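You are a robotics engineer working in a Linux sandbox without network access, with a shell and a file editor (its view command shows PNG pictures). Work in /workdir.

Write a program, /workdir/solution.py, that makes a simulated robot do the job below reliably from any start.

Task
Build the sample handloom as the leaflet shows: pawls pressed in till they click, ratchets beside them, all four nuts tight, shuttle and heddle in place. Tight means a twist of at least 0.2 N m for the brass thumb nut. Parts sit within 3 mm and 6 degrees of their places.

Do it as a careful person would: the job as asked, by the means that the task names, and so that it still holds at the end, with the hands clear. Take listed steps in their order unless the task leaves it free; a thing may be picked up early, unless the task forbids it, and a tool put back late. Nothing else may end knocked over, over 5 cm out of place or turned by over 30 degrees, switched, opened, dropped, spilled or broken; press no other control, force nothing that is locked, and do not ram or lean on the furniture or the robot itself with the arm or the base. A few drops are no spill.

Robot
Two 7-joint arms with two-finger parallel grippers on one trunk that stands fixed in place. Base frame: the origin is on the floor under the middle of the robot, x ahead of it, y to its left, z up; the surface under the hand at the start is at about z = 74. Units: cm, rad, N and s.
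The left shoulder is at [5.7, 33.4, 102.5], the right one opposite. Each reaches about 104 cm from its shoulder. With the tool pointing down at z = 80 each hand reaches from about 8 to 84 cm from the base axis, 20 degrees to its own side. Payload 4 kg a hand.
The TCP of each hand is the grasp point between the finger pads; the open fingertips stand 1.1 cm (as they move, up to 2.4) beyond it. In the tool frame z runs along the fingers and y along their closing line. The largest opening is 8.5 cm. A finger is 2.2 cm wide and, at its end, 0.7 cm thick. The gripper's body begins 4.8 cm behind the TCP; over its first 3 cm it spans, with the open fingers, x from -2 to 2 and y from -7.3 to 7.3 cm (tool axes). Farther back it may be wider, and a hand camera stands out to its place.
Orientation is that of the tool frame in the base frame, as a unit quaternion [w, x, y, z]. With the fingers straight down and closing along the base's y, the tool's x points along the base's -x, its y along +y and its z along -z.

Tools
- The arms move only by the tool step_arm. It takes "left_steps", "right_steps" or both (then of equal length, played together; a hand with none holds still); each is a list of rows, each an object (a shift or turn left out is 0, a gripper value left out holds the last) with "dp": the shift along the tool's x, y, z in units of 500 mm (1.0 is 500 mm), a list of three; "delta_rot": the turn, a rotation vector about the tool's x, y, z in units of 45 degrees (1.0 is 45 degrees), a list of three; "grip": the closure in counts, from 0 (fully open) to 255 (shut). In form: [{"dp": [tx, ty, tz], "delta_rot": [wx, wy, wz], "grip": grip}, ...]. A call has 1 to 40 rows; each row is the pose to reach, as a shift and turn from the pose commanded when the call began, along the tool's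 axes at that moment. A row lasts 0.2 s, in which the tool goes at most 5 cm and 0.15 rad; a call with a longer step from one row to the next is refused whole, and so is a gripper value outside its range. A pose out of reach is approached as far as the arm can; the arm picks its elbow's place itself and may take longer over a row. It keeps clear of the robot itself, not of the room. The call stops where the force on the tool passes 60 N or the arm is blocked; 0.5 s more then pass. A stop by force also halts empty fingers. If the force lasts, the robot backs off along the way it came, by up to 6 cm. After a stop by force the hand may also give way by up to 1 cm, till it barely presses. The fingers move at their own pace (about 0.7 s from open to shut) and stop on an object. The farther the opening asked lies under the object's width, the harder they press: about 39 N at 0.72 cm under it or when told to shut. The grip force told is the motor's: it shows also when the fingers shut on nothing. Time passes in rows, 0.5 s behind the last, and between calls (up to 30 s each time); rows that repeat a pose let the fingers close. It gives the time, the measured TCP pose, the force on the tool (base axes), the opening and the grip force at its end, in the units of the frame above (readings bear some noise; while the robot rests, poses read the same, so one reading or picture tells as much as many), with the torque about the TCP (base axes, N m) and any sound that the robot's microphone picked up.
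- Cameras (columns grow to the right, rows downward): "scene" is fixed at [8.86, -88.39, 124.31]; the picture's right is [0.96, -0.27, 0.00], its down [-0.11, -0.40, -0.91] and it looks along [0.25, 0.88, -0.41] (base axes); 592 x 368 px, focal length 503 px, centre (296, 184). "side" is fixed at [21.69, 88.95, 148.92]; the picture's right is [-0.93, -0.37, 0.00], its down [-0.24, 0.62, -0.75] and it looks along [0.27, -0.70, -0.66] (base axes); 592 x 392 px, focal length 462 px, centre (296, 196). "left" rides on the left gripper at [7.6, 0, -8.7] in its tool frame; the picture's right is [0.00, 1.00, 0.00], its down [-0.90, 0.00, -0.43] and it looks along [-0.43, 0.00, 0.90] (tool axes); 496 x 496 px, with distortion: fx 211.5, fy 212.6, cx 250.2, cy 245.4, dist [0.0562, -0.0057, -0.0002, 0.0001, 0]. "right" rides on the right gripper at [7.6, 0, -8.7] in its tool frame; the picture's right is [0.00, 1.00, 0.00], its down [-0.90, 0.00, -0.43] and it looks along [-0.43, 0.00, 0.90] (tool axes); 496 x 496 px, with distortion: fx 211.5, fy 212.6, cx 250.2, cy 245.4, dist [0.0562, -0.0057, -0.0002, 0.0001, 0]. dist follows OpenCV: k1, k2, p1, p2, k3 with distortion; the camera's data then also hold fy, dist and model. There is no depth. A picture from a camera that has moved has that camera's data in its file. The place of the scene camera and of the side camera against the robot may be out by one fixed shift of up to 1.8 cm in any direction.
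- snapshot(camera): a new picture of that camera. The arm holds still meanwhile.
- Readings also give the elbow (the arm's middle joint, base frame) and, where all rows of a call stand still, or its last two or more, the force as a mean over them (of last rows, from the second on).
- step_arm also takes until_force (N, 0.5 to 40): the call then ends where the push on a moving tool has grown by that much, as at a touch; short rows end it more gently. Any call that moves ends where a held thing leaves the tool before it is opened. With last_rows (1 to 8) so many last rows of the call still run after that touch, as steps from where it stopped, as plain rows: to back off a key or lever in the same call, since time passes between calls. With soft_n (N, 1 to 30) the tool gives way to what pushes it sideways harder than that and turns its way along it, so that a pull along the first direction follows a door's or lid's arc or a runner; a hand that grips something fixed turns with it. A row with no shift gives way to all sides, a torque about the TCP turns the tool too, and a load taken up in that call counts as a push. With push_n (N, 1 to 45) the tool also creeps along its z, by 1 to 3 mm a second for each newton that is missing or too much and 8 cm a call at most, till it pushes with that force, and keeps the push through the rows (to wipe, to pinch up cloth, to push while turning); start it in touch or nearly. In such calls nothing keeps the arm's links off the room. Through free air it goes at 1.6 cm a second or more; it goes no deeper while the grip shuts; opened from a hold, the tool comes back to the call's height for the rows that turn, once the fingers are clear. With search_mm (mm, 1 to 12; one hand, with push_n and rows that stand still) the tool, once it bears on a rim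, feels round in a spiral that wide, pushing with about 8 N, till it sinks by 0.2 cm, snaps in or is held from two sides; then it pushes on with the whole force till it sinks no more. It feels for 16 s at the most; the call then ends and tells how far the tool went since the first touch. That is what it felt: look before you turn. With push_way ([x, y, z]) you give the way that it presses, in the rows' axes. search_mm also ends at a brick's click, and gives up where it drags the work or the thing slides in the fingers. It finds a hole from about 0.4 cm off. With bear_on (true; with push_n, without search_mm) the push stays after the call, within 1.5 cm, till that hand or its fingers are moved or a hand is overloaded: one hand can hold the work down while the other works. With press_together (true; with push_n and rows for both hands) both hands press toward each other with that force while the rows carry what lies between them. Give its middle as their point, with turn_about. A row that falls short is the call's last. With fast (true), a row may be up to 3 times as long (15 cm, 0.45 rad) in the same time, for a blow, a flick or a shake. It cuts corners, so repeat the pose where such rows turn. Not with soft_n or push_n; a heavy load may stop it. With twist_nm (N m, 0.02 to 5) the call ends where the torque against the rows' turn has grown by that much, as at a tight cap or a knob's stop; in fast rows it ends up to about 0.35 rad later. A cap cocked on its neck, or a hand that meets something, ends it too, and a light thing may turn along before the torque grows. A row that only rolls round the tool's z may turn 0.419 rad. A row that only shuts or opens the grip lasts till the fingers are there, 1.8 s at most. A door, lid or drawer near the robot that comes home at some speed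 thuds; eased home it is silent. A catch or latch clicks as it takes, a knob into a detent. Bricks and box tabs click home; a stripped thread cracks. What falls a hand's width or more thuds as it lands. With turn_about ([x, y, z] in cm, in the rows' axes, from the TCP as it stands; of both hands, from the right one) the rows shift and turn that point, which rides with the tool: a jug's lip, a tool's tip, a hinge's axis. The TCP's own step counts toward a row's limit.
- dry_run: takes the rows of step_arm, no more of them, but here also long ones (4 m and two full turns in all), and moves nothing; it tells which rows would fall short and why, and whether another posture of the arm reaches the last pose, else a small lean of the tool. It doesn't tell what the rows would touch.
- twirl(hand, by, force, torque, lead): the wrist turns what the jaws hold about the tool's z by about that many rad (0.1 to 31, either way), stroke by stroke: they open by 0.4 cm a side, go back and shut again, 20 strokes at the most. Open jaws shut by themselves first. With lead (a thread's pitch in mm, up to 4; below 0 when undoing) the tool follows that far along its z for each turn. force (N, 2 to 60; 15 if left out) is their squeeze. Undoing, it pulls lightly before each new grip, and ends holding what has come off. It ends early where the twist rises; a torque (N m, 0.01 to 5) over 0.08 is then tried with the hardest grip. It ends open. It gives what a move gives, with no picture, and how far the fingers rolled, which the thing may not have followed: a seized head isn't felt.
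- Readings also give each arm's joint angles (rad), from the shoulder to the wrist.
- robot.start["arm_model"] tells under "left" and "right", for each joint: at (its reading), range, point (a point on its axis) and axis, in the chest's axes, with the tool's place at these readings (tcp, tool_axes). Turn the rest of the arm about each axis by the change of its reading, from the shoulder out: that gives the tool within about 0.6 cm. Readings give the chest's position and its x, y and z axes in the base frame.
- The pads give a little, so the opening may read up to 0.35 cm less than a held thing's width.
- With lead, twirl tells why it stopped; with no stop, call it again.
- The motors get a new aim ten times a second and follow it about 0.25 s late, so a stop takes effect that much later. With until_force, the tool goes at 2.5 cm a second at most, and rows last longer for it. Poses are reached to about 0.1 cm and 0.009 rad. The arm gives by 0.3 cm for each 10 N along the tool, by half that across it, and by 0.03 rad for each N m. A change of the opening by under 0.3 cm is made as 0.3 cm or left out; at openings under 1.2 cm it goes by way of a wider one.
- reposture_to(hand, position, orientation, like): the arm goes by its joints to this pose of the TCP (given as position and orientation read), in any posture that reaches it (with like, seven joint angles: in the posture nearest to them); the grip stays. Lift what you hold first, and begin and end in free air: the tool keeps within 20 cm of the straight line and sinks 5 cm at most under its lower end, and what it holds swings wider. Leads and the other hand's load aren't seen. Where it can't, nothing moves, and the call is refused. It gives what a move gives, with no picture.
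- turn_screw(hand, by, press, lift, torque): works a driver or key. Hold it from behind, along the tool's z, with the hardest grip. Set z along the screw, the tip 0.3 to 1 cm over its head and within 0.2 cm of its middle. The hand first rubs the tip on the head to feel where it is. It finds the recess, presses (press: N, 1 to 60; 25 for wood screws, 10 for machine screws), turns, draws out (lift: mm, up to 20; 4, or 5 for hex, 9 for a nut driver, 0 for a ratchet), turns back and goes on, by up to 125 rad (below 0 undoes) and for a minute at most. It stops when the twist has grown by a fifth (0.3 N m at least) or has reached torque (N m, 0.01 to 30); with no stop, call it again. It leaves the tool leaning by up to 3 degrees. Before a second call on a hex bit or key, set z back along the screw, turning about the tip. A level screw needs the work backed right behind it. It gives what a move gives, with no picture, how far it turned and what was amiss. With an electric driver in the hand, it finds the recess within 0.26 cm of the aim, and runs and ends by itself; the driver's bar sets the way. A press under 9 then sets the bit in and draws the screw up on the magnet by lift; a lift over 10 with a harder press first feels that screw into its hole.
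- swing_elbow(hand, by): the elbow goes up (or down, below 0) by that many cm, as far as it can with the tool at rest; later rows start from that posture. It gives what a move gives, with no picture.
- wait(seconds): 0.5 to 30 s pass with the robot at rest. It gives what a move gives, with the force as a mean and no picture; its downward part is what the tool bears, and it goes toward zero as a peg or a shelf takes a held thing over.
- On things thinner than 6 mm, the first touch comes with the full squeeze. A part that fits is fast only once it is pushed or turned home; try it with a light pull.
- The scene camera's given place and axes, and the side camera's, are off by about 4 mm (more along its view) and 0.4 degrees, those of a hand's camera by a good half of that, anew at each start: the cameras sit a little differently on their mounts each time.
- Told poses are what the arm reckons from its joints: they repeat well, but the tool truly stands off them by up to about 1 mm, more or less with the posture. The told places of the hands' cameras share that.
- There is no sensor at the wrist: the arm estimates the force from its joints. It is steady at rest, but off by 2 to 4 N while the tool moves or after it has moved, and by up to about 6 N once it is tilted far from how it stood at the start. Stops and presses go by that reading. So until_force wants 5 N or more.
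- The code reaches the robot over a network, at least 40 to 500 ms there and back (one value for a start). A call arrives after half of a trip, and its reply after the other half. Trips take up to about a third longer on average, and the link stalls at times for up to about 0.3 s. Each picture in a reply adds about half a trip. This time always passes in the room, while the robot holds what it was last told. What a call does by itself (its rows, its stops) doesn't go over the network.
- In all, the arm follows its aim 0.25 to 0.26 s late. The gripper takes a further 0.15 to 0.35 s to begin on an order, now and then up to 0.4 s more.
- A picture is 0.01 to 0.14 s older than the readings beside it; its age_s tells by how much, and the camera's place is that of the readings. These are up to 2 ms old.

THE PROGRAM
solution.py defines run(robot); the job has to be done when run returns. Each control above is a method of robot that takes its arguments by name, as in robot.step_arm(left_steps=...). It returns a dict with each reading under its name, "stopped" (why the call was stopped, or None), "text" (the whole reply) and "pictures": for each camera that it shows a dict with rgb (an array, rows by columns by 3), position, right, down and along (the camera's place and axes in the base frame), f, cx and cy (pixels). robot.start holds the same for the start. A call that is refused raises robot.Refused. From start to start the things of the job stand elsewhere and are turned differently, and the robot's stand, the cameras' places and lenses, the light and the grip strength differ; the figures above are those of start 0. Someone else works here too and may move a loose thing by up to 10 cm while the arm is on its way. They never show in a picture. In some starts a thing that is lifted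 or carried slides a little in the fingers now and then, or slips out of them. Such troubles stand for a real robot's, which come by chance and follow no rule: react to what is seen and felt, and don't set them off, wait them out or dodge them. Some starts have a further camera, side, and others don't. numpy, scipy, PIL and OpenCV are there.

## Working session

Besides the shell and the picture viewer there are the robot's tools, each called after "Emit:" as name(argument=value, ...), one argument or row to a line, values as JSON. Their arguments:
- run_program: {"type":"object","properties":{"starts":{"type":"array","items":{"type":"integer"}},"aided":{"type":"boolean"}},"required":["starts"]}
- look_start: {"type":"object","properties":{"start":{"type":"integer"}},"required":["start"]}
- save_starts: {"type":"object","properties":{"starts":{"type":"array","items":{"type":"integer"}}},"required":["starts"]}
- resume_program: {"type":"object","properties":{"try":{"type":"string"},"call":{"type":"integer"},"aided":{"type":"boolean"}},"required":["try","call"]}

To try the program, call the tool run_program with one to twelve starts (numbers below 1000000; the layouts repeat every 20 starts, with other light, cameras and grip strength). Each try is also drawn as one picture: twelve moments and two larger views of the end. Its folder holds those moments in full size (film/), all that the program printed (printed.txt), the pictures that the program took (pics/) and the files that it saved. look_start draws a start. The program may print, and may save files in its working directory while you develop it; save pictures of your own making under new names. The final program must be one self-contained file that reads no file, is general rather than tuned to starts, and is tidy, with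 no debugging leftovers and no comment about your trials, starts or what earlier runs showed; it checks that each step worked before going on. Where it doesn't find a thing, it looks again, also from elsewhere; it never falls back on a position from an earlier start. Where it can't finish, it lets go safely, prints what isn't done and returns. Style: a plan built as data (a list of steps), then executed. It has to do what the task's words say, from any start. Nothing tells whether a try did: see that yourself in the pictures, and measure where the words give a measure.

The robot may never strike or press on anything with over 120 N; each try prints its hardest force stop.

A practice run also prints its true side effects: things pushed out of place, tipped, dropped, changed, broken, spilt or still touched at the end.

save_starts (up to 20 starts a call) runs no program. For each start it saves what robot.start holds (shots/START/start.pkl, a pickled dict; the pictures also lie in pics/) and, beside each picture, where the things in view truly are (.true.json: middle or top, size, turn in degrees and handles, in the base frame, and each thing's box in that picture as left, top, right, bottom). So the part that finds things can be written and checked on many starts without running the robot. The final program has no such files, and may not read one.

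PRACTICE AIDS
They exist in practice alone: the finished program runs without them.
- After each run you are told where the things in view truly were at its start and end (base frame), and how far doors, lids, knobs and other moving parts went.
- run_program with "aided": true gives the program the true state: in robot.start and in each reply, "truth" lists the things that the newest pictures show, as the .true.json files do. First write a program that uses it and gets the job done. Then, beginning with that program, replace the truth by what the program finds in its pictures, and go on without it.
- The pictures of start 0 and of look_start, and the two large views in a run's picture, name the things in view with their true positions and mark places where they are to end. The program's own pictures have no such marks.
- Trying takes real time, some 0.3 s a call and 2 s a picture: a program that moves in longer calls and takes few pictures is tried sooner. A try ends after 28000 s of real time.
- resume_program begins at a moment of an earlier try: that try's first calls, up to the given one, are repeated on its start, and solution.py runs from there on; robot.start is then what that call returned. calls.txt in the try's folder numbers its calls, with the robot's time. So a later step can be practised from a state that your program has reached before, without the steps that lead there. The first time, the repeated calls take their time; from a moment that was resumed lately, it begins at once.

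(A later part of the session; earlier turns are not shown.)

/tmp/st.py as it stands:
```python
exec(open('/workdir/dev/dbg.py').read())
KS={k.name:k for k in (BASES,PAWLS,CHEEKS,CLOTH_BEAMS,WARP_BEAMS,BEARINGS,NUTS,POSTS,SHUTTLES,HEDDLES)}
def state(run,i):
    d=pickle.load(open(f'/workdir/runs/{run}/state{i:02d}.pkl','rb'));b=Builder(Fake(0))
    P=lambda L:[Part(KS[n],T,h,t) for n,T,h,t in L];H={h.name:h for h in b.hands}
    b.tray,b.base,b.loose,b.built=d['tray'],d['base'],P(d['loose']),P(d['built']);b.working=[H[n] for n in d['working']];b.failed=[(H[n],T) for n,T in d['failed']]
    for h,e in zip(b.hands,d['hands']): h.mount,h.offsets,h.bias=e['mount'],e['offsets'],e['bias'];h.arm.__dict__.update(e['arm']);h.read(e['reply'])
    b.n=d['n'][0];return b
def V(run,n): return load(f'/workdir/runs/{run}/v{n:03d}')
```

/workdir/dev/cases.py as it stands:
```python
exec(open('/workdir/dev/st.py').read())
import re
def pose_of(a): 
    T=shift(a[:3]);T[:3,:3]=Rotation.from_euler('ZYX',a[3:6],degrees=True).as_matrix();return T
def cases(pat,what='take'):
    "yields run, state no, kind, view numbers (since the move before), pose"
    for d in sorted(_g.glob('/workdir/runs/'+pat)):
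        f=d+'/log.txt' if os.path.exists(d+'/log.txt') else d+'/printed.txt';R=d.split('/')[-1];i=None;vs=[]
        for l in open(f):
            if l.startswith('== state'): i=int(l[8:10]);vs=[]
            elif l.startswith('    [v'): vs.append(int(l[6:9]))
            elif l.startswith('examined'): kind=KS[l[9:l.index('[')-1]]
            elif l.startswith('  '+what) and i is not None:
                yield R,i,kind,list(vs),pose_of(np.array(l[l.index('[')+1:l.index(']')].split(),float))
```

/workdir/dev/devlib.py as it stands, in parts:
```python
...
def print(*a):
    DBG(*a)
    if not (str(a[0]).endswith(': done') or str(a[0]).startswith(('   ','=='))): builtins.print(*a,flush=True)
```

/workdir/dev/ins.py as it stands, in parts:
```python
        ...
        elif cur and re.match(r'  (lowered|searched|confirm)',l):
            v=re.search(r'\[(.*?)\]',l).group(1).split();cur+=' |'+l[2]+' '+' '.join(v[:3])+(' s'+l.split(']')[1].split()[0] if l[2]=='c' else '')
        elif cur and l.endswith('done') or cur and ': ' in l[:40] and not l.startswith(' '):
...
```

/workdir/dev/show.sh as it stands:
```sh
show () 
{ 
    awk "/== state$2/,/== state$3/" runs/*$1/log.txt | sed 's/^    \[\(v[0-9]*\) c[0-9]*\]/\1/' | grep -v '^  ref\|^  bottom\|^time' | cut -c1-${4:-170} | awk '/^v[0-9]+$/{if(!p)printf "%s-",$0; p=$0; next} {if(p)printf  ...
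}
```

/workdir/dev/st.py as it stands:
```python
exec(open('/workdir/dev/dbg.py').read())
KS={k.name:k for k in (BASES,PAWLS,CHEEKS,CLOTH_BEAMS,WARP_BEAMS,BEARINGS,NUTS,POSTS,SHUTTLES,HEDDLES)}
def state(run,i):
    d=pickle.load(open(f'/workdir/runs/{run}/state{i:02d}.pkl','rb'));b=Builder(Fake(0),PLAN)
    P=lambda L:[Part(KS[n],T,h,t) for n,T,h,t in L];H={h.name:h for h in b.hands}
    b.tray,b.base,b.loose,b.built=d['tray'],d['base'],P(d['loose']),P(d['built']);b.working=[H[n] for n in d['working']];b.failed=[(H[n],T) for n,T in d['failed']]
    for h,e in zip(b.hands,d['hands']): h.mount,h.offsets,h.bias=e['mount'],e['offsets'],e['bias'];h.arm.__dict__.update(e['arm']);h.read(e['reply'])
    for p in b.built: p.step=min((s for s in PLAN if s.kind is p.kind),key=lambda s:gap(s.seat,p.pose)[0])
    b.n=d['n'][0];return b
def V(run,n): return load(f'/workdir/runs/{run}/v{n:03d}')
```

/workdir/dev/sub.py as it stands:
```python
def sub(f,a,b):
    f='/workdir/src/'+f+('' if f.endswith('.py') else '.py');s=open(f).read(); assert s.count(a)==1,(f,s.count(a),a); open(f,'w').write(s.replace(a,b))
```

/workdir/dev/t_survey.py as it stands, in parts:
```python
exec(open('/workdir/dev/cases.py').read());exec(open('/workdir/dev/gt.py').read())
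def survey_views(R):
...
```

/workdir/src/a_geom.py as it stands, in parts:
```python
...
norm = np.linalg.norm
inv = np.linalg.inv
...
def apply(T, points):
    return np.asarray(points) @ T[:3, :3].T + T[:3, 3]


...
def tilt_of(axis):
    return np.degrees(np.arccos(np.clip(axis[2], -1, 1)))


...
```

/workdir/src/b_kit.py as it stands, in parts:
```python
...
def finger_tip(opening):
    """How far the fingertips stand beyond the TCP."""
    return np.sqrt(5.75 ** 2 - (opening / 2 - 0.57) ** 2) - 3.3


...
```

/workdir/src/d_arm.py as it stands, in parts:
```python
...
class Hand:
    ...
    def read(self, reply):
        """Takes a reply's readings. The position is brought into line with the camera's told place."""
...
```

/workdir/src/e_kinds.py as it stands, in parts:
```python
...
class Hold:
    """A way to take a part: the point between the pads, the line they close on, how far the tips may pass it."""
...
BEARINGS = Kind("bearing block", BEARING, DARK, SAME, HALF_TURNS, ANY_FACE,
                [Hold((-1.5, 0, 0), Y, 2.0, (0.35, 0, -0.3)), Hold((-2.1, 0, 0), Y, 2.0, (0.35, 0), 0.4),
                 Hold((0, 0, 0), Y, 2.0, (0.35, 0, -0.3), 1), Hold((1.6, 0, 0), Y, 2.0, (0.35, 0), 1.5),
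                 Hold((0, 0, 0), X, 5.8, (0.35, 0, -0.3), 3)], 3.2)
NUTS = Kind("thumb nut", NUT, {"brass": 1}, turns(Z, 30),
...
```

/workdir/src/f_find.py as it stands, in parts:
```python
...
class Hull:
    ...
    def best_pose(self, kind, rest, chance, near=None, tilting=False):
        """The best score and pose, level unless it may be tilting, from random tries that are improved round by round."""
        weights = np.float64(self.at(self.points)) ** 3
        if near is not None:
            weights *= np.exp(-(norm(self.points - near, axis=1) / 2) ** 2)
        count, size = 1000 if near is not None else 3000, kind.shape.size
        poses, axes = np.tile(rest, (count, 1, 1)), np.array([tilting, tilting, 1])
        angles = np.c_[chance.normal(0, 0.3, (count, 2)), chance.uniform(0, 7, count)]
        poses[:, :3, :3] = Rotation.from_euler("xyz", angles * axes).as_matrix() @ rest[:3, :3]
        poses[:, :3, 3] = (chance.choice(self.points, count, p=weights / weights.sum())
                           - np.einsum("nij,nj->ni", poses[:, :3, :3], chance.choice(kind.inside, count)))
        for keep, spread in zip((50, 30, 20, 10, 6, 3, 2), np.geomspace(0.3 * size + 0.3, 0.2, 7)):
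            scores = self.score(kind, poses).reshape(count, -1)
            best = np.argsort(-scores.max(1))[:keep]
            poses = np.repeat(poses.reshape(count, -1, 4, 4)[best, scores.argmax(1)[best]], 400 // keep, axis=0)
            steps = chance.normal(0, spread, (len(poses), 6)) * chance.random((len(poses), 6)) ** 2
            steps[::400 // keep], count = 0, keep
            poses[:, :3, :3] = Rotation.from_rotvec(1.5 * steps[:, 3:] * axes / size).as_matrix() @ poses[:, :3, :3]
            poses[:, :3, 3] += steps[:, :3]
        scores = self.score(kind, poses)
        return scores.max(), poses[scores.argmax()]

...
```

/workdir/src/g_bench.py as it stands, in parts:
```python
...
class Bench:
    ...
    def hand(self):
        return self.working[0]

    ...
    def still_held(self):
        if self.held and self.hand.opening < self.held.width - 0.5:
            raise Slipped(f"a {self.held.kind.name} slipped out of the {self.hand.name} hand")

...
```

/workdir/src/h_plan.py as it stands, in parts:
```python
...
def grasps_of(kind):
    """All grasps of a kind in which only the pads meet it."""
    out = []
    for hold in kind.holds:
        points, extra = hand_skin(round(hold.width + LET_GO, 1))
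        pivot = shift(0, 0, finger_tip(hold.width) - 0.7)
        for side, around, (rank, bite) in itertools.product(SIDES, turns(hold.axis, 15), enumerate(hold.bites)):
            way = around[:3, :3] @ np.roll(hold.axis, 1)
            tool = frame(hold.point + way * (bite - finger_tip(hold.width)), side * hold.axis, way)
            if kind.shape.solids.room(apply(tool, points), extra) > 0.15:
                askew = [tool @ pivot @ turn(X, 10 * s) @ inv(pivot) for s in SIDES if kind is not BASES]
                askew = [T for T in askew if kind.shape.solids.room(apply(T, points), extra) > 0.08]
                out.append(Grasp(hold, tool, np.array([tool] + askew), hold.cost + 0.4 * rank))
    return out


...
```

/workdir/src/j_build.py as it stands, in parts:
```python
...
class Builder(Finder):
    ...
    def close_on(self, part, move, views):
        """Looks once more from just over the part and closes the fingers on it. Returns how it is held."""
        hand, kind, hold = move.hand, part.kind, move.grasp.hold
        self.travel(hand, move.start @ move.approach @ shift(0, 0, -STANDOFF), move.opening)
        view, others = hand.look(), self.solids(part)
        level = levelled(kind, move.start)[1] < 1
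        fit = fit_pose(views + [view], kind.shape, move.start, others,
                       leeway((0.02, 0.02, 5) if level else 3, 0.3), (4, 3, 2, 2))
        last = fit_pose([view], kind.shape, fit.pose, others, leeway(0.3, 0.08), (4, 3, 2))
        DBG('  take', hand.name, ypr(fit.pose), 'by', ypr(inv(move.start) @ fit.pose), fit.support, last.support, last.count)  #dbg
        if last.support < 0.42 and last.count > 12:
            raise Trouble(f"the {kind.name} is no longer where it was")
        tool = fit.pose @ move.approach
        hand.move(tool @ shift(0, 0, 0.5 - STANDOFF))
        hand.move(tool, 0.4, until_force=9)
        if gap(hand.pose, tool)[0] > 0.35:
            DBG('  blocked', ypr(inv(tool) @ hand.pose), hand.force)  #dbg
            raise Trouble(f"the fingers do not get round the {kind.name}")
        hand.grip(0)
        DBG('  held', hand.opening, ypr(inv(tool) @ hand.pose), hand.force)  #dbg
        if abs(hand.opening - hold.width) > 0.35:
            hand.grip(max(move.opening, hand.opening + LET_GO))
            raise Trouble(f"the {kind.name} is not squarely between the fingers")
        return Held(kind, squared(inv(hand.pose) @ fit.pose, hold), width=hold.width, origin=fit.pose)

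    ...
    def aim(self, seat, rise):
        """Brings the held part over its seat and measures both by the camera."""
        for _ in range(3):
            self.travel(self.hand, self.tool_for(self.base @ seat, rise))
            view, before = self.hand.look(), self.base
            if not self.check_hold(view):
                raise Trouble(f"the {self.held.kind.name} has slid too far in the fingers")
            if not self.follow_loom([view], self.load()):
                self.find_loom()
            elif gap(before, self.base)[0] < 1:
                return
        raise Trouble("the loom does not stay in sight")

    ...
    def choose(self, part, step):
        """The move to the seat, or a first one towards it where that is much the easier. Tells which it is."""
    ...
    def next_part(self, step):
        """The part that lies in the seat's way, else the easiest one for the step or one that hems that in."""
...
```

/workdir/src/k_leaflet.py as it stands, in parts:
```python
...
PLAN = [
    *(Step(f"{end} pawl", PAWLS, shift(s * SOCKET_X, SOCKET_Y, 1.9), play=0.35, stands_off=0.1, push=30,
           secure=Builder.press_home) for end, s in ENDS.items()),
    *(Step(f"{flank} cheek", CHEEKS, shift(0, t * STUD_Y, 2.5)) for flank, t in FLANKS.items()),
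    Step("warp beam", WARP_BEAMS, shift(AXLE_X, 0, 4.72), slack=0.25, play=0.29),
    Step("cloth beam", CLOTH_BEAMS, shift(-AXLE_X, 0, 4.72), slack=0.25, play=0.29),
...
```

```bash
cd /workdir && cat > dev/bites.py <<'EOF'
exec(open('/workdir/dev/cases.py').read())
import collections
C=collections.defaultdict(lambda:collections.Counter())
vec=lambda s:np.array(s.split(),float)
for d in sorted(sum((_g.glob('/workdir/runs/'+p) for p in sys.argv[1:]),[])):
    if not os.path.exists(d+'/log.txt'): continue
    L=[l.rstrip() for l in open(d+'/log.txt')];cur=None
    def flush(res):
        global cur
        if cur: C[cur[0]][res]+=1
        if cur and res!='ok': print(d[-12:],res,cur)
        cur=None
    for l in L:
        if l.startswith('examined'): kind=KS[l[9:l.index('[')-1]];P=pose_of(vec(l[l.index('[')+1:l.index(']')]))
        elif l.startswith('move '):
            flush('ok');b=re.findall(r'\[(.*?)\]',l);T=pose_of(vec(b[0]));pt=vec(re.findall(r'\((.*?)\)',l)[0]);op=float(l.split()[-1])
            hs=[h for h in kind.holds if np.allclose(h.point,pt)];h=min(hs,key=lambda h:abs(op-1.1-h.width))
            pw=min((apply(P@t,h.point) for t in kind.twins),key=lambda p:norm(apply(inv(T),p)[:2]))
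            bite=finger_tip(h.width)-apply(inv(T),pw)[2]
            cur=((kind.name,tuple(pt),h.width,round(bite,1)),'lean%d'%tilt_of(-T[:3,2]),'tilt%d'%tilt_of(P[:3,2]),op)
        elif 'slipped out' in l: flush('slip')
        elif 'not squarely' in l: flush('notsq')
        elif 'do not get round' in l: flush('blocked')
        elif 'slid too far' in l: flush('slid')
    flush('ok')
for k in sorted(C): print(k[0],np.array(k[1]),k[2],k[3],dict(C[k]))
EOF
OMP_NUM_THREADS=1 python3 -W ignore dev/bites.py '020_*' '021_*' '025_*' '027_*' 2>&1 | sed 's/np.float64//g' | cut -c1-170
```

```text
Traceback (most recent call last):
  File "/workdir/dev/bites.py", line 17, in <module>
    hs=[h for h in kind.holds if np.allclose(h.point,pt)];h=min(hs,key=lambda h:abs(op-1.1-h.width))
                                                            ~~~^^^^^^^^^^^^^^^^^^^^^^^^^^^^^^^^^^^^^
ValueError: min() iterable argument is empty
```

```bash
cd /workdir && sed -i 's/hs=\[h for h in kind.holds if np.allclose(h.point,pt)\];h=min(hs,key=lambda h:abs(op-1.1-h.width))/hs=[h for h in kind.holds if np.allclose(h.point,pt,atol=0.3)] or kind.holds;h=min(hs,key=lambda h:abs(op-1.1-h.width))/' dev/bites.py; OMP_NUM_THREADS=1 python3 -W ignore dev/bites.py '020_*' '021_*' '025_*' '027_*' 2>&1 | sed 's/np.float64//g' | cut -c1-170
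```

```text
/020_start42 notsq (('heddle block', ((0.0), (0.0), (1.1)), 3.6, (1.6)), 'lean0', 'tilt82', 5.0)
/020_start43 slip (('pawl', ((0.0), (0.0), (0.4)), 1.2, (0.9)), 'lean5', 'tilt5', 2.6)
/020_start43 slip (('thumb nut', ((0.0), (0.0), (0.0)), 2.56, (0.5)), 'lean0', 'tilt0', 3.96)
/020_start54 blocked (('cheek', ((0.0), (0.0), (1.5)), 2.0, (1.4)), 'lean0', 'tilt0', 3.4)
/020_start54 blocked (('cheek', ((0.0), (0.0), (1.5)), 2.0, (1.4)), 'lean0', 'tilt0', 3.4)
/020_start54 blocked (('cheek', ((0.0), (0.0), (1.5)), 2.0, (1.4)), 'lean0', 'tilt0', 3.4)
/020_start54 blocked (('cheek', ((0.0), (0.0), (1.5)), 2.0, (1.4)), 'lean0', 'tilt0', 3.4)
/020_start54 blocked (('cheek', ((0.0), (0.0), (1.5)), 2.0, (1.4)), 'lean0', 'tilt0', 3.4)
/020_start54 blocked (('cheek', ((0.0), (0.0), (1.5)), 2.0, (1.4)), 'lean0', 'tilt0', 3.4)
/020_start54 blocked (('cheek', ((0.0), (0.0), (1.5)), 2.0, (0.8)), 'lean17', 'tilt0', 3.4)
/020_start54 blocked (('cheek', ((4.6), (0.0), (0.5)), 2.0, (1.2)), 'lean0', 'tilt0', 3.4)
/020_start54 blocked (('cheek', ((4.6), (0.0), (0.5)), 2.0, (1.2)), 'lean0', 'tilt0', 3.4)
/020_start57 slip (('heddle', ((0.0), (0.0), (3.7)), 1.2, (0.7)), 'lean0', 'tilt0', 2.6)
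/020_start59 slip (('thumb nut', ((0.0), (0.0), (0.0)), 2.56, (0.5)), 'lean0', 'tilt0', 3.96)
/020_start66 slip (('thumb nut', ((0.0), (0.0), (0.0)), 2.56, (0.5)), 'lean0', 'tilt0', 3.96)
/021_start61 slip (('cheek', ((0.0), (0.0), (1.5)), 2.0, (1.4)), 'lean10', 'tilt0', 3.4)
/021_start68 slip (('bearing block', ((-1.5), (0.0), (0.0)), 2.0, (0.3)), 'lean0', 'tilt0', 3.4)
/021_start68 slip (('bearing block', ((-1.5), (0.0), (0.0)), 2.0, (-0.3)), 'lean0', 'tilt0', 2.8)
/021_start72 notsq (('bearing block', ((-2.1), (0.0), (0.0)), 2.0, (-0.0)), 'lean4', 'tilt15', 3.4)
/021_start75 slip (('pawl', ((0.0), (0.0), (0.4)), 1.2, (0.9)), 'lean0', 'tilt0', 2.6)
/021_start78 slip (('thumb nut', ((0.0), (0.0), (0.0)), 2.56, (0.6)), 'lean0', 'tilt0', 3.96)
/021_start78 slip (('heddle block', ((0.0), (0.0), (1.1)), 3.6, (0.2)), 'lean15', 'tilt90', 5.0)
025_start145 slip (('bearing block', ((-2.1), (0.0), (0.0)), 2.0, (0.0)), 'lean15', 'tilt0', 3.4)
025_start146 blocked (('bearing block', ((0.0), (0.0), (0.0)), 5.8, (0.4)), 'lean0', 'tilt0', 7.2)
027_start164 slip (('heddle block', ((0.0), (0.0), (1.1)), 3.6, (0.6)), 'lean0', 'tilt0', 5.0)
027_start164 slip (('heddle block', ((0.0), (0.0), (1.1)), 3.6, (-0.2)), 'lean45', 'tilt90', 5.0)
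027_start164 slip (('heddle', ((0.0), (0.0), (3.7)), 1.2, (-6.7)), 'lean0', 'tilt0', 2.6)
027_start167 notsq (('bearing block', ((-1.5), (0.0), (0.0)), 2.0, (-0.3)), 'lean0', 'tilt0', 3.4)
027_start168 slip (('bearing block', ((-2.1), (0.0), (0.0)), 2.0, (0.0)), 'lean0', 'tilt0', 3.4)
027_start169 notsq (('bearing block', ((0.0), (0.0), (0.0)), 5.8, (-0.3)), 'lean0', 'tilt0', 7.2)
027_start169 slip (('bearing block', ((-1.5), (0.0), (0.0)), 2.0, (-0.3)), 'lean29', 'tilt0', 2.8)
027_start169 slip (('shuttle', ((0.0), (0.0), (0.0)), 2.6, (0.6)), 'lean0', 'tilt0', 4.0)
027_start170 slip (('thumb nut', ((0.0), (0.0), (0.25)), 2.56, (0.5)), 'lean0', 'tilt0', 3.96)
027_start180 slip (('bearing block', ((-1.5), (0.0), (0.0)), 2.0, (0.0)), 'lean15', 'tilt0', 3.4)
027_start180 notsq (('bearing block', ((0.0), (0.0), (0.0)), 5.8, (-0.3)), 'lean9', 'tilt0', 7.2)
027_start180 slip (('heddle block', ((0.0), (0.0), (1.1)), 3.6, (0.6)), 'lean15', 'tilt0', 5.0)
027_start180 slip (('heddle block', ((0.0), (0.0), (1.1)), 3.6, (-0.2)), 'lean60', 'tilt90', 5.0)
027_start180 slip (('heddle block', ((0.0), (0.0), (1.1)), 3.6, (0.2)), 'lean45', 'tilt90', 5.0)
bearing block [-2.1  0.   0. ] 2.0 -1.2 {'ok': 1}
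bearing block [-2.1  0.   0. ] 2.0 -0.0 {'ok': 46, 'notsq': 1, 'slip': 2}
bearing block [-1.5  0.   0. ] 2.0 -0.3 {'ok': 7, 'slip': 2, 'notsq': 1}
bearing block [-1.5  0.   0. ] 2.0 -0.0 {'ok': 14, 'slip': 1}
bearing block [-1.5  0.   0. ] 2.0 0.3 {'ok': 31, 'slip': 1}
bearing block [-1.5  0.   0. ] 2.0 0.4 {'ok': 32}
bearing block [0. 0. 0.] 5.8 -0.3 {'ok': 6, 'notsq': 2}
bearing block [0. 0. 0.] 5.8 -0.0 {'ok': 9}
bearing block [0. 0. 0.] 5.8 0.3 {'ok': 5}
bearing block [0. 0. 0.] 5.8 0.4 {'ok': 7, 'blocked': 1}
cheek [0.  0.  1.5] 2.0 0.8 {'ok': 7, 'blocked': 1}
cheek [0.  0.  1.5] 2.0 1.4 {'ok': 68, 'blocked': 6, 'slip': 1}
cheek [4.6 0.  0.5] 2.0 1.2 {'blocked': 2, 'ok': 1}
cloth beam [ 0. -2.  0.] 3.05 0.9 {'ok': 47}
heddle [0.  0.  3.7] 1.2 -6.7 {'ok': 19, 'slip': 1}
heddle [0.  0.  3.7] 1.2 0.7 {'ok': 15, 'slip': 1}
heddle block [ 0.   0.  -0.2] 3.6 0.2 {'ok': 3}
heddle block [0. 0. 0.] 5.4 -0.1 {'ok': 1}
heddle block [0.  0.  1.1] 2.0 -3.0 {'ok': 1}
heddle block [0.  0.  1.1] 2.0 0.6 {'ok': 3}
heddle block [0.  0.  1.1] 3.6 -0.5 {'ok': 1}
heddle block [0.  0.  1.1] 3.6 -0.3 {'ok': 1}
heddle block [0.  0.  1.1] 3.6 -0.2 {'ok': 8, 'slip': 2}
heddle block [0.  0.  1.1] 3.6 0.2 {'ok': 12, 'slip': 2}
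heddle block [0.  0.  1.1] 3.6 0.5 {'ok': 1}
heddle block [0.  0.  1.1] 3.6 0.6 {'ok': 67, 'slip': 2}
heddle block [0.  0.  1.1] 3.6 0.8 {'ok': 1}
heddle block [0.  0.  1.1] 3.6 1.6 {'notsq': 1}
pawl [0.  0.  0.4] 1.2 0.1 {'ok': 19}
pawl [0.  0.  0.4] 1.2 0.9 {'ok': 59, 'slip': 2}
shuttle [0. 0. 0.] 2.6 0.5 {'ok': 12}
shuttle [0. 0. 0.] 2.6 0.6 {'ok': 28, 'slip': 1}
thumb nut [0. 0. 0.] 2.56 -0.0 {'ok': 1}
thumb nut [0. 0. 0.] 2.56 0.2 {'ok': 10}
thumb nut [0. 0. 0.] 2.56 0.3 {'ok': 9}
thumb nut [0. 0. 0.] 2.56 0.4 {'ok': 2}
thumb nut [0. 0. 0.] 2.56 0.5 {'ok': 65, 'slip': 3}
thumb nut [0. 0. 0.] 2.56 0.6 {'ok': 53, 'slip': 1}
thumb nut [0.   0.   0.25] 2.56 -0.1 {'ok': 1}
thumb nut [0.   0.   0.25] 2.56 -0.0 {'ok': 1}
thumb nut [0.   0.   0.25] 2.56 0.2 {'ok': 4}
thumb nut [0.   0.   0.25] 2.56 0.3 {'ok': 3}
thumb nut [0.   0.   0.25] 2.56 0.5 {'ok': 36, 'slip': 1}
thumb nut [0.   0.   0.25] 2.56 0.6 {'ok': 25}
warp beam [ 0. -2.  0.] 3.05 0.9 {'ok': 39}
```

```bash
cd /workdir && for r in 027_start169 027_start180 021_start72; do grep -B7 -A1 "not squarely" runs/$r/log.txt | grep -v "^    \[v" | cut -c1-200; echo; done; grep -h "^  held" runs/02[57]_start*/log.txt | awk '{w=$2; gsub(/[\[\]]/," "); z=$5; k=sprintf("%.1f",w); n[k]++; s[k]+=z; if(z<m[k]||!(k in m))m[k]=z; if(z>M[k]||!(k in M))M[k]=z} END{for(k in n)print k,n[k],s[k]/n[k],m[k],M[k]}' | sort -n
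```

```text
  unwind left [30.6 28.72 82.32 120.22 -34.78 155.74] [32.43 41.8 83.86 -150 -18 -156]
examined bearing block [31.06 36.25 75.45 108.9 0 0] 0.80 2
move back right bearing block left True 4.98 [31.06 36.25 77.7 -161.1 0 -180] [58.16 -3.65 84.36 88.63 0 180] (0 0 0) 7.20
  take left [31.06 36.26 75.47 108.89 0 0] by [0.01 -0.01 0.02 -0.01 0 0] 0.79 0.83 80
  held 0.00 [0.04 -0.09 -0.76 0.36 -0.66 0.22] [1.1 -1.7 25.3]
back right bearing block: the bearing block is not squarely between the fingers

examined bearing block [25.97 34.28 75.4 166.06 0.01 0] 0.83 2
move front right bearing block left True 8.13 [26.18 34.23 77.64 -103.94 0 170.01] [35.61 -4.18 84.36 -89.95 0 -180] (0 0 0) 7.20
  take left [25.98 34.29 75.44 166.04 0.01 0] by [-0.01 -0.01 0.03 -0.01 0 0] 0.82 0.87 83
    !c331 step_arm time_s: 561.6 | stopped in row 1 (left hand): the held thing left the tool; the commanded pose is now the measured one
  held 3.04 [-0.04 0.14 -0.56 0.15 -0.1 -1.31] [1.8 -0.3 16.7]
front right bearing block: the bearing block is not squarely between the fingers

examined bearing block [46.31 44.66 75.4 61.6 15.01 -4.92] 0.79 2
move back right bearing block left True 2.21 [45.17 42.97 78.37 -117.13 -0.07 -175.25] [66.01 -8.95 84.45 -178.97 15 180] (-2.10 0 0) 3.40
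  take left [46.31 44.67 75.42 61.97 14.87 -6.13] by [0 0.01 0.03 0.34 -0.17 -1.3] 0.80 0.86 83
  held 0.00 [0.01 -0.01 0 -0.02 0.16 0.35] [-0.5 2.1 -0.1]
back right bearing block: the bearing block is not squarely between the fingers

0.0 2 -0.605 -0.76 
1.2 63 -0.00619048 -0.15 0.1
1.3 1 -0.09 -0.09 
2.0 116 -0.014569 -0.17 0.09
2.1 1 0.03  0.03
2.5 27 -0.00481481 -0.08 0.09
2.6 56 -0.00553571 -0.12 0.06
2.7 57 -0.0138596 -0.09 0.07
2.8 1 0.01  0.01
3.0 40 -0.03275 -0.56 0.06
3.1 11 -0.0581818 -0.16 0.03
3.6 57 -0.00807018 -0.11 0.08
5.8 15 -0.0346667 -0.09 0.04
```

```bash
cd /workdir && source dev/show.sh; show 027_start180 14 16 200 | cut -c1-210 | grep -v "  confirm\|  base"
```

```text
== state14 at call 545
v158-v159 examined heddle block [29.35 27.65 77.45 -119.22 -0.01 0] 0.73 2
move left heddle block left True 2.21 [29.74 27.44 80.21 150.78 -15 -179.99] [44.56 19.4 85.6 -89.95 -15 -180] (0 0 1.10) 5.00
v160-v160   take left [29.36 27.68 77.42 -118.67 -0.01 0] by [-0.02 0 -0.03 0.55 0 0] 0.74 0.77 75
  held 3.60 [-0.01 0.01 0.01 -0.08 0.1 -0.17] [0 -1 1.1]
v161-v161     !c563 step_arm time_s: 1629.8 | stopped in row 8 (left hand): the held thing left the tool; the commanded pose is now the measured one
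left heddle block: a heddle block slipped out of the left hand
v162-v165 found heddle block [37.23 29.83 75.83 -18.73 -0.02 -90] 0.74
v166-v167   unwind left [53.18 12.51 94.6 -150.12 -35.06 -179.87] [43.49 16.51 95.03 -150 -18 -156]
v169-v170 examined heddle block [64.96 47.84 74.95 115.13 0 90] 0.79 2
move left heddle block left False 15.82 [65.96 48.31 76.67 -154.87 0 180] [44.65 46.39 77.52 -94.78 0 -180] (0 0 1.10) 5.00
v171-v171   take left [64.97 47.84 74.92 115.33 0 90] by [0 -0.03 0.01 0 0.2 0] 0.77 0.72 91
  held 3.60 [-0.03 0.01 0.01 0.03 0.03 0.11] [-0.8 -0.6 0]
v172-v173   in hand ([0 0 0] 0.75) 69
  lowered [0.04 0.04 -0.04] [-1.3 0 1.9]
v174-v175 examined heddle block [44.6 45.33 75.79 174.98 0 90] 0.72 2
move left heddle block left True 8.02 [44.88 48.6 77.05 -95.03 -60 -179.99] [44.53 20.14 86.12 90.08 30 180] (0 0 1.10) 5.00
v176-v176   take left [44.59 45.33 75.78 174.92 0.01 90] by [0.01 -0.01 0 0 -0.06 0] 0.75 0.79 91
  held 3.60 [-0.06 0.03 -0.07 0.06 0.06 -0.01] [2 2.4 1.9]
v177-v177     !c622 step_arm time_s: 1719.4 | stopped in row 4 (left hand): the held thing left the tool; the commanded pose is now the measured one
left heddle block: a heddle block slipped out of the left hand
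v178-v181 found heddle block [44.67 45.62 75.76 174.9 0 90] 0.74
v185-v186 examined heddle block [44.65 45.58 75.77 175.04 0 90] 0.77 2
move left heddle block left False 7.93 [44.9 48.45 77.55 -94.96 -45 -180] [43.67 46.84 80.38 120.1 45 -180] (0 0 1.10) 5.00
v187-v187   take left [44.66 45.57 75.78 174.96 0 90] by [-0.01 0.01 -0.01 0 -0.08 0] 0.78 0.85 73
  held 3.60 [0.04 -0.02 0.03 -0.2 -0.07 0.24] [2.2 1.5 -0.2]
v188-v189   in hand ([0 0 0] 0.54) 53
  lowered [-0.03 0.01 0.07] [0.7 0.8 1.5]
v190-v191 examined heddle block [44.48 45.34 77.51 29.43 0 -0.01] 0.71 2
move left heddle block left True 0.20 [44.48 45.34 80.33 119.43 0.01 -180] [44.52 18.94 85.66 90.09 0 180] (0 0 1.10) 5.00
v192-v192   take left [44.49 45.34 77.52 29.33 0 -0.01] by [0.01 0 0.01 -0.09 0 0] 0.68 0.59 88
  held 3.60 [0.04 -0.06 0.03 0.42 -0.36 0.18] [0 -0.8 0.4]
v193-v194   in hand ([0 0 0] 0.58) 49
v195-v195   in hand ([0 0 0] 0.54) 49
  lowered [-0 0.01 0.05] [1.9 -1.2 0.5]
left heddle block: done
== state15 at call 682
v198-v199 examined heddle block [37.23 29.82 75.78 -18.52 -0.02 -90.01] 0.76 2
move right heddle block left False 20.36 [37.41 30.34 77.83 71.48 -14.99 179.98] [42.21 -18.6 77.84 11.57 -15 -180] (0 0 1.10) 5.00
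v200-v200   take left [37.23 29.83 75.77 -18.62 -0.02 -90.01] by [-0.01 0.01 0.01 0 0.1 0] 0.78 0.84 123
  held 3.60 [0.05 0.01 0.04 -0.31 0.06 0.14] [-0.2 -1.9 0.1]
v201-v202   in hand ([0 0 0] 0.67) 103
  lowered [0.04 -0.02 -0.05] [0.7 -0.2 2.4]
v203-v203   unwind right [45.78 -14.61 84.3 -179.55 -18.19 -156.29] [45.71 -22.87 84.23 180 -18 156]
v204-v204 examined heddle block [41.67 -18.79 75.75 -78.37 0.01 -90] 0.81 2
move right heddle block right True 10.80 [44.22 -18.27 77.25 -168.36 -45 179.99] [44.53 -2.6 85.44 89.97 45 -180] (0 0 1.10) 5.00
v205-v205   take right [41.69 -18.79 75.74 -78.45 0.01 -90] by [0 0.01 0.01 0 0.08 0] 0.78 0.74 117
  held 3.60 [0 -0.06 0.04 0.5 0.16 -0.28] [0.5 -0.3 -1.7]
v206-v206     !c725 step_arm time_s: 1896.2 | stopped in row 11 (right hand): the held thing left the tool; the commanded pose is now the measured one
right heddle block: a heddle block slipped out of the right hand
v207-v210 found heddle block [42.65 -18.4 75.72 -115.11 0 -90] 0.83
v214-v215 examined heddle block [42.6 -18.45 75.7 -114.95 0.01 -90] 0.80 2
move right heddle block right False 8.24 [45.21 -19.67 77.48 155.07 -45 179.98] [43.45 -18.7 80.38 0.1 45 180] (0 0 1.10) 5.00
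v216-v216   take right [42.6 -18.47 75.69 -114.84 0.01 -90] by [0.02 0.01 0.01 0 -0.11 0] 0.78 0.81 120
  held 3.60 [0.01 -0.05 0.03 0.02 0.05 -0.07] [2.3 0.5 1.8]
v217-v218   in hand ([0 0 0] 0.76) 93
  lowered [0.03 -0.02 -0.11] [0.1 0.5 -0.1]
v219-v220 examined heddle block [41.7 -18.67 77.34 89.01 0 -0.02] 0.73 2
move right heddle block right True 0.47 [41.7 -18.67 80.15 -0.99 -0.02 -180] [44.55 -4.05 85.66 90.09 0 180] (0 0 1.10) 5.00
v221-v221   take right [41.69 -18.68 77.34 89.56 0 -0.02] by [-0.01 0.02 0.01 0.55 0 0] 0.72 0.72 128
  held 3.60 [-0.03 -0.02 0.01 0.02 -0.02 -0.35] [-2.8 0.2 1.1]
v222-v223   in hand ([0 0 0] 0.74) 97
v224-v224   in hand ([0 0 0] 0.71) 97
  lowered [-0.01 -0.11 -0.1] [-2.4 0.3 2.5]
right heddle block: done
== state16 at call 788
```

```bash
cd /workdir && source dev/show.sh; show 027_start164 14 16 200 | cut -c1-210 | grep -v "  confirm\|  base"
```

```text
== state14 at call 576
v160-v161 examined heddle block [43.21 35.46 77.47 179.92 0.01 0] 0.77 2
move left heddle block left True 0.86 [43.21 35.46 80.29 -90.08 0 -179.99] [44.83 9.04 85.66 89.57 0 -180] (0 0 1.10) 5.00
v162-v162   take left [43.21 35.47 77.46 -179.97 0.01 0] by [0 0 -0.01 0.11 0 0] 0.77 0.76 88
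  held 3.58 [-0.01 -0.06 -0.02 0.03 0.08 0.07] [1.8 -0.2 2.1]
v163-v163     !c590 step_arm time_s: 1784.0 | heard: thud | stopped in row 17 (left hand): the held thing left the tool; the commanded pose is now the measured one
left heddle block: a heddle block slipped out of the left hand
v164-v167 found heddle block [43.44 21.31 76.19 -127.7 -1.52 68.38] 0.75
v171-v172 examined heddle block [61.92 26.7 76.63 -54.93 -0.01 0.01] 0.82 2
move left heddle block left True 0.31 [61.92 26.7 79.45 -144.93 0.01 -179.99] [44.71 9 85.66 -90.28 0 180] (0 0 1.10) 5.00
v173-v173   take left [61.92 26.71 76.63 -54.79 -0.01 0.01] by [-0.01 0 -0.01 0.14 0 0] 0.80 0.79 128
  held 3.58 [0.04 -0.05 -0.04 0.19 0.08 0.21] [1.2 1.4 1.9]
v174-v175   in hand ([0 0 0] 0.81) 103
v176-v176   in hand ([0 0 0] 0.74) 103
  lowered [-0.02 0.04 -0.02] [-0.9 -0.3 1.4]
left heddle block: done
== state15 at call 639
v179-v180 examined heddle block [43.44 21.27 76.25 -127.12 0.56 66.92] 0.81 2
move right heddle block left False 25.90 [43.66 21.08 78.34 143.32 -38.07 179.29] [38.21 -29.01 77.84 -127.13 -15 -180] (0 0 1.10) 4.40
v181-v181   take left [43.43 21.28 76.24 -127.23 0.75 66.85] by [0 0 0 -0.21 -0.02 -0.08] 0.82 0.80 70
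  held 3.58 [0.04 -0.05 -0.05 -0.35 0.01 0.26] [0.2 -0.2 0.6]
v182-v183   in hand ([0 0 0] 0.44) ([-0.01 0.02 3.64] 0.64) 58
  lowered [0.01 0.02 0.17] [0.6 1.7 1.8]
v184-v185 examined heddle block [38.58 -28.53 75.73 -37.23 -0.01 90.01] 0.76 2
  shove left [36.54 -25.19 77.65 -150 0 -180] [2.5 -4.33 0]
  shoved [2.63 -4.37 0.01]
right heddle block: no hand can take the heddle block as it lies
v189-v190 examined heddle block [40.9 -32.76 75.7 -60.97 -0.01 90] 0.81 2
  shove right [37.06 -34.97 77.62 -60 0 180] [4.33 2.5 0]
  shoved [4.42 2.54 0.06]
right heddle block: no hand can take the heddle block as it lies
v194-v195 examined heddle block [45.49 -30.24 75.73 -60.91 0 90] 0.80 2
  shove right [42.97 -34.49 77.65 -30 0 180] [2.5 4.33 0]
  shoved [2.46 4.4 0.03]
right heddle block: no hand can take the heddle block as it lies
v199-v211 found shuttle [44.61 -38.39 76.29 89.85 0.01 -0.05] 0.75
found heddle [44.62 25.69 79.11 90.06 0.04 -0.13] 0.85
found heddle block [47.84 -25.65 75.79 -48.99 -0.65 90.91] 0.79
v212-v213 examined heddle block [47.81 -25.62 75.69 -49.37 -0.01 90] 0.80 2
move right heddle block right False 16.52 [46.97 -26.34 77.41 40.63 0 179.99] [41.74 -29.65 77.52 100.51 0 -180] (0 0 1.10) 5.00
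v214-v214   take right [47.8 -25.62 75.7 -49.36 -0.01 90] by [-0.01 0.01 0.01 0 0 0] 0.77 0.76 89
  held 3.58 [0.03 0 -0.02 0.14 0.22 -0.07] [0.5 -0.8 -0.9]
v215-v216   in hand ([0 0 0] 0.71) 67
  lowered [-0.03 0.01 -0.1] [-0.4 -3.1 1.2]
v217-v218 examined heddle block [41.52 -28.53 75.73 10.55 0 90] 0.74 2
move right heddle block right True 8.64 [42.05 -31.36 77.51 100.55 -45 180] [44.59 -15.71 85.72 -90.29 45 180] (0 0 1.10) 5.00
v219-v219   take right [41.51 -28.53 75.73 10.54 0 90] by [-0.01 -0.01 0 0 -0.01 0] 0.77 0.82 67
  held 3.58 [-0.07 -0.05 -0.01 -0.24 -0.32 0.24] [2.9 -3.3 0.4]
v220-v220     !c806 step_arm time_s: 2200.0 | stopped in row 8 (right hand): the held thing left the tool; the commanded pose is now the measured one
right heddle block: a heddle block slipped out of the right hand
v221-v224 found heddle block [40.17 -25.49 75.71 -18.08 1.61 90.76] 0.88
v228-v229 examined heddle block [40.18 -25.48 75.73 -18.17 -0.01 90] 0.75 2
move right heddle block right False 8.33 [39.28 -28.21 77.51 71.83 -45 179.99] [43.08 -29.47 80.38 -30.13 45 180] (0 0 1.10) 5.00
v230-v230   take right [40.18 -25.47 75.73 -18.09 -0.01 90] by [0 0 0 0 0.08 0] 0.78 0.84 68
  held 3.58 [0.04 -0.02 0.01 -0.18 0.16 -0.15] [2.7 -2.4 0.9]
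v231-v232   in hand ([0 0 0] 0.81) 48
  lowered [0.01 0.03 -0.07] [1 -0.4 0.3]
v233-v234 examined heddle block [41.55 -28.53 77.43 -120.14 0.01 0.01] 0.74 2
move right heddle block right True 0.33 [41.55 -28.53 80.25 -30.14 -0.01 -179.99] [44.62 -13.98 85.66 -90.26 0 180] (0 0 1.10) 5.00
v235-v235   take right [41.54 -28.54 77.43 -120.23 0.01 0.01] by [0.01 -0.01 0 -0.09 0 0] 0.75 0.79 88
  held 3.58 [0 -0.04 0.03 0.04 -0.23 -0.07] [1.2 -1 -0.1]
v236-v237   in hand ([0 0 0] 0.57) 59
v238-v238   in hand ([0 0 0] 0.57) 59
  lowered [0.02 0.03 -0.03] [-0.3 -0.5 -1.1]
right heddle block: done
== state16 at call 869
```

```bash
cd /workdir && rm -rf /tmp/src027 && cp -r src /tmp/src027 && cat dev/sub.py && python3 - <<'EOF'
exec(open('/workdir/dev/sub.py').read())
sub('h_plan','hold.cost + 0.4 * rank))','hold.cost + 0.4 * rank ** 3))')
sub('e_kinds','''[Hold((-1.5, 0, 0), Y, 2.0, (0.35, 0, -0.3)), Hold((-2.1, 0, 0), Y, 2.0, (0.35, 0), 0.4),
                 Hold((0, 0, 0), Y, 2.0, (0.35, 0, -0.3), 1), Hold((1.6, 0, 0), Y, 2.0, (0.35, 0), 1.5),
                 Hold((0, 0, 0), X, 5.8, (0.35, 0, -0.3), 3)], 3.2)''','''[Hold((-1.5, 0, 0), Y, 2.0, (0.35, 0, -0.15)), Hold((-2.1, 0, 0), Y, 2.0, (0.35, 0), 0.4),
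                 Hold((0, 0, 0), Y, 2.0, (0.35, 0, -0.15), 1), Hold((1.6, 0, 0), Y, 2.0, (0.35, 0), 1.5),
                 Hold((0, 0, 0), X, 5.8, (0.35, 0), 3)], 3.2)''')
EOF
cat > dev/t_choice.py <<'EOF'
exec(open('/workdir/dev/st.py').read())
# the choice made at saved states: t_choice.py PATTERN i j ...
for d in sorted(_g.glob('/workdir/runs/'+sys.argv[1])):
    R=d.split('/')[-1];out=[]
    for i in map(int,sys.argv[2:]):
        b=state(R,i);step=PLAN[i];p=b.next_part(step);m,direct=b.choose(p,step)
        if m.hand is None: out.append('NONE');continue
        h=m.grasp.hold;bite=finger_tip(h.width)-apply(inv(m.grasp.tool),h.point)[2]
        out.append('%s%s%.1f(%s w%.0f b%.2f l%d)'%(m.hand.name[0],'' if direct else '*',m.cost,'' if p.kind is step.kind else p.kind.name,h.width,bite,tilt_of(-(m.start@m.approach)[:3,2])))
    print(R[-3:],' '.join(out),flush=True)
EOF
export OMP_NUM_THREADS=1; timeout 280 python3 -W ignore dev/t_choice.py '027_*' 6 7 8 9; echo; SRC=/tmp/src027 timeout 280 python3 -W ignore dev/t_choice.py '027_*' 6 7 8 9
```

```text
def sub(f,a,b):
    f='/workdir/src/'+f+('' if f.endswith('.py') else '.py');s=open(f).read(); assert s.count(a)==1,(f,s.count(a),a); open(f,'w').write(s.replace(a,b))
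162 l0.6( w2 b0.35 l0) l0.3( w2 b0.35 l0) l2.5( w2 b0.00 l15) l1.8( w2 b0.00 l16)
163 l0.6( w2 b0.35 l0) l0.2( w2 b0.35 l0) l1.8( w2 b0.00 l0) l2.6( w2 b0.00 l0)
164 l2.0( w2 b0.00 l13) l2.0( w2 b0.00 l13) l5.8( w6 b0.00 l14) l*0.6(heddle block w4 b0.60 l0)
167 l1.5( w2 b0.35 l0) l2.6( w2 b0.00 l15) l3.2( w6 b0.35 l2) l3.9( w2 b0.00 l15)
168 l1.3( w2 b0.35 l0) l0.9( w2 b0.35 l0) r3.9( w2 b0.00 l14) l2.7( w2 b0.00 l0)
169 l0.3( w2 b0.35 l0) l0.5( w2 b0.35 l0) l6.1( w6 b0.00 l15) l*6.2( w2 b0.00 l0)
170 l0.6( w2 b0.35 l0) l0.6( w2 b0.35 l0) l2.9( w2 b0.00 l15) l3.1( w2 b0.00 l9)
172 l0.6( w2 b0.35 l0) l0.8( w2 b0.35 l0) r1.7( w2 b0.00 l0) l2.5( w2 b0.00 l16)
173 l0.0( w2 b0.35 l0) l1.1( w2 b0.00 l0) l3.1( w2 b0.00 l15) l4.8( w2 b0.00 l9)
175 l0.7( w2 b0.35 l0) l0.6( w2 b0.35 l0) l2.6( w2 b0.00 l15) l4.2( w2 b0.00 l10)
180 l2.0( w2 b0.00 l15) l2.7( w2 b0.00 l9) l3.1( w6 b0.35 l0) l*10.3( w2 b-0.00 l17)
181 l1.7( w2 b0.35 l0) l0.8( w2 b0.35 l0) l*6.2( w2 b0.00 l14) l4.9( w6 b0.00 l15)

162 l0.6( w2 b0.35 l0) l0.3( w2 b0.35 l0) l2.5( w2 b0.00 l15) l1.8( w2 b0.00 l16)
163 l0.6( w2 b0.35 l0) l0.2( w2 b0.35 l0) l1.8( w2 b0.00 l0) l2.6( w2 b0.00 l0)
164 l2.0( w2 b0.00 l13) l2.0( w2 b0.00 l13) l5.8( w6 b0.00 l14) l*0.6(heddle block w4 b0.60 l0)
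167 l1.5( w2 b0.35 l0) l2.4( w2 b-0.30 l0) l3.2( w6 b0.35 l2) l3.9( w2 b0.00 l15)
168 l1.3( w2 b0.35 l0) l0.9( w2 b0.35 l0) r3.9( w2 b0.00 l14) l2.7( w2 b0.00 l0)
169 l0.3( w2 b0.35 l0) l0.5( w2 b0.35 l0) l5.5( w2 b-0.30 l29) l5.1( w6 b-0.30 l0)
170 l0.6( w2 b0.35 l0) l0.6( w2 b0.35 l0) l2.9( w2 b0.00 l15) l3.1( w2 b0.00 l9)
172 l0.6( w2 b0.35 l0) l0.8( w2 b0.35 l0) r1.7( w2 b0.00 l0) l2.5( w2 b0.00 l16)
173 l0.0( w2 b0.35 l0) l1.1( w2 b0.00 l0) l3.1( w2 b0.00 l15) l4.8( w2 b0.00 l9)
175 l0.7( w2 b0.35 l0) l0.6( w2 b0.35 l0) l2.6( w2 b0.00 l15) l4.2( w2 b0.00 l10)
180 l2.0( w2 b0.00 l15) l2.7( w2 b0.00 l9) l3.1( w6 b0.35 l0) l8.0( w6 b-0.30 l9)
181 l1.7( w2 b0.35 l0) l0.8( w2 b0.35 l0) l6.0( w6 b-0.30 l14) l4.9( w6 b0.00 l15)
```

```bash
cd /workdir && source dev/show.sh; show 027_start169 08 10 200 | grep -v "  confirm\|  base"; echo; show 027_start163 12 13 200 | grep -v "  confirm\|  base"
```

```text
== state08 at call 266
v082-v082   unwind left [30.6 28.72 82.32 120.22 -34.78 155.74] [32.43 41.8 83.86 -150 -18 -156]
v083-v083 examined bearing block [31.06 36.25 75.45 108.9 0 0] 0.80 2
move back right bearing block left True 4.98 [31.06 36.25 77.7 -161.1 0 -180] [58.16 -3.65 84.36 88.63 0 180] (0 0 0) 7.20
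v084-v084   take left [31.06 36.26 75.47 108.89 0 0] by [0.01 -0.01 0.02 -0.01 0 0] 0.79 0.83 80
  held 0.00 [0.04 -0.09 -0.76 0.36 -0.66 0.22] [1.1 -1.7 25.3]
back right bearing block: the bearing block is not squarely between the fingers
v088-v089 examined bearing block [50.31 40.36 75.43 158.63 0 0] 0.90 2
move back right bearing block left True 6.00 [50.49 40.83 77.32 -111.36 -15 180] [58.15 -4.11 83.99 88.63 -15 180] (0 0 0) 6.60
v090-v090   take left [50.31 40.37 75.44 158.73 0 0] by [0 -0.01 0.01 0.1 0 0] 0.83 0.88 70
  held 5.81 [-0.02 0 -0.03 0.24 -0.09 -0.21] [0.8 -0.9 1]
v091-v092   in hand ([0 0 0] 0.62) 58
  lowered [-0.01 0.01 1.34] [1.6 -1.5 -1.1]
  pushed [-0 -0.03 1.34]
  searched [-0.06 0.01 0.05] he left tool went since the first touch: [-0.16, 0.08, -1.28] | stopped in row 3 (left hand): it sank and bears again, or is held from two sides; the commanded pose is now
back right bearing block: done
== state09 at call 315
v095-v096 examined bearing block [30.95 36.59 75.36 108.14 0 0] 0.82 2
move front right bearing block left True 6.06 [31.84 33.87 77.72 108.14 -30 180] [43.26 -3.28 84.47 178.72 -30 180] (-1.50 0 0) 2.80
  unwind left [29.77 40.42 84.79 -0.13 0.32 155.57] [32.46 31.97 81.19 108.14 -30 180]
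v097-v097   take left [31.02 36.61 75.48 108.32 0 0] by [0 -0.07 0.12 0.17 0 0] 0.75 0.90 73
  held 2.00 [-0.06 -0.01 0.02 0.22 -0.24 -0.3] [0.7 -0.7 0.4]
v098-v098   unwind left [31.92 33.83 80.86 108.08 -29.67 179.76] [43.3 -3.28 89.12 178.72 -29.76 180]
    !c334 step_arm time_s: 628.3 | stopped in row 3 (left hand): the held thing left the tool; the commanded pose is now the measured one
front right bearing block: a bearing block slipped out of the left hand
v099-v102 found bearing block [35.3 5.55 76.78 75.85 25.36 61.85] 0.47
v106-v107 examined bearing block [34.85 5.46 76.77 -104.9 -29.15 117.65] 0.20 2
v108-v108 examined bearing block [35.19 4.77 76.82 73.5 27.71 -120.4] 0.35 3
A bearing block is no longer where it was.
v109-v112 found bearing block [41.06 19.37 83 171.88 7.46 -8.57] 0.50
v113-v114 examined bearing block [40.98 19.83 82.92 177.46 5.01 -15.58] 0.45 2
v115-v115 examined bearing block [41.13 19.39 83.2 171.99 14.48 0.5] 0.40 3
found bearing block [40.09 21.3 76.63 0.1 -4.46 -104.04] 0.72
A bearing block is no longer where it was.
v116-v117 examined bearing block [39.96 20.85 74.83 -2.07 7.98 -99.53] 0.73 2
v118-v118 examined bearing block [40.32 21.52 76.38 3.22 -19.68 -104.61] 0.46 3
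A bearing block is no longer where it was.
v119-v122 found bearing block [34.29 33.78 75.29 129.25 0 -0.01] 0.85
v123-v123   unwind left [33.86 26.3 82.21 120.05 -34.8 156.11] [41.41 29.67 87.76 150 -35 180]
v124-v124 examined bearing block [34.33 33.74 75.37 129.79 0 0] 0.90 2
move front right bearing block left True 5.40 [36.17 31.54 77.74 129.79 -30 -180] [43.25 -3.27 84.47 178.67 -30 180] (-1.50 0 0) 2.80
v125-v125   take left [34.33 33.74 75.36 129.74 0 0] by [0 0 0 -0.05 0 0] 0.67 0.14 67
front right bearing block: the bearing block is no longer where it was
v129-v130 examined bearing block [34.68 34.34 75.93 125.59 0 0] 0.03 2
v131-v131 examined bearing block [34.7 34.28 76.36 118.65 0 -180] 0.02 3
found bearing block [33.5 43.02 75.36 112.85 0 -0.01] 0.84
A bearing block is no longer where it was.
v132-v133 examined bearing block [33.47 43.02 75.42 112.8 0 0] 0.90 2
move front right bearing block left True 1.91 [34.28 41.08 77.85 -67.2 0 -180] [42.47 -3.24 84.53 -1.33 0 -180] (-2.10 0 0) 3.40
v134-v134   take left [33.45 43.01 75.39 112.76 0 0] by [0 0.02 -0.03 -0.04 0 0] 0.90 0.90 74
  held 2.00 [0.03 -0.06 -0.05 -0.08 0.54 -0.2] [0.8 -0.8 -0.1]
v135-v136   in hand ([0 0 0] 0.83) 43
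  lowered [0.04 0.06 1.26] [1 0.7 0.2]
  pushed [-0.03 0.08 0.41]
  wriggled [0.04 0 -0.14]
front right bearing block: done
== state10 at call 458

== state12 at call 396
v117-v118 examined thumb nut [37.17 -44.56 74.76 -88.86 8.98 0] 0.71 2
move back right nut right False 3.35 [37.18 -44.94 77.14 1.14 0 -171.02] [46.59 -23.6 78.01 -0.1 0 -180] (0 0 0.25) 3.96
v119-v119   take right [37.17 -44.56 74.77 1.26 0.76 9.21] by [0 0 0.01 0 0.77 0.22] 0.54 0.22 72
back right nut: the thumb nut is no longer where it was
  unwind right [13.96 -68.98 102.99 90.16 0 180] [38.35 -44.56 84.95 180 0 180]
v123-v124 examined thumb nut [36.92 -44.16 75.34 125.8 44.62 180] 0.11 2
v125-v125 examined thumb nut [37.19 -43.96 75.24 89.54 72.46 -180] 0.29 3
found thumb nut [31.9 -47.51 74.7 0 0 0] 0.73
A thumb nut is no longer where it was.
v126-v127 examined thumb nut [31.91 -47.53 74.66 0 0 0] 0.69 2
move back right nut right True 0.45 [31.91 -47.53 76.77 60 0 180] [56.75 -9.05 85.71 59.82 0 180] (0 0 0.25) 3.96
v128-v128   take right [31.9 -47.53 74.62 60 0 0] by [-0.01 0.01 -0.04 0 0 0] 0.70 0.70 74
  held 2.72 [-0.03 0.02 -0.09 -0.1 -0.14 0.22] [1.3 0.7 0.8]
v129-v130   in hand ([0 0 0] 0.86) 53
  lowered [-0 -0.04 0.52] [1.2 1.2 0.2]
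  pushed [-0.01 -0.06 -0.19]
  twirled [0.02 -0.04 -0.25] [0.1 -0.4 0.4] time_s: 1177.8 | fingers rolled: 17.104 | strokes: 6
  twirled [0.04 0 -0.21] [1.5 0.2 -0.8] time_s: 1251.8 | fingers rolled: 15.533 | strokes: 6
  twirled [-0.02 -0.04 -0.11] [1 0.4 -0.2] time_s: 1292.3 | fingers rolled: 5.411 | strokes: 4 | stopped: the twist at the wrist rose to the torque asked for
back right nut: done
== state13 at call 469
```

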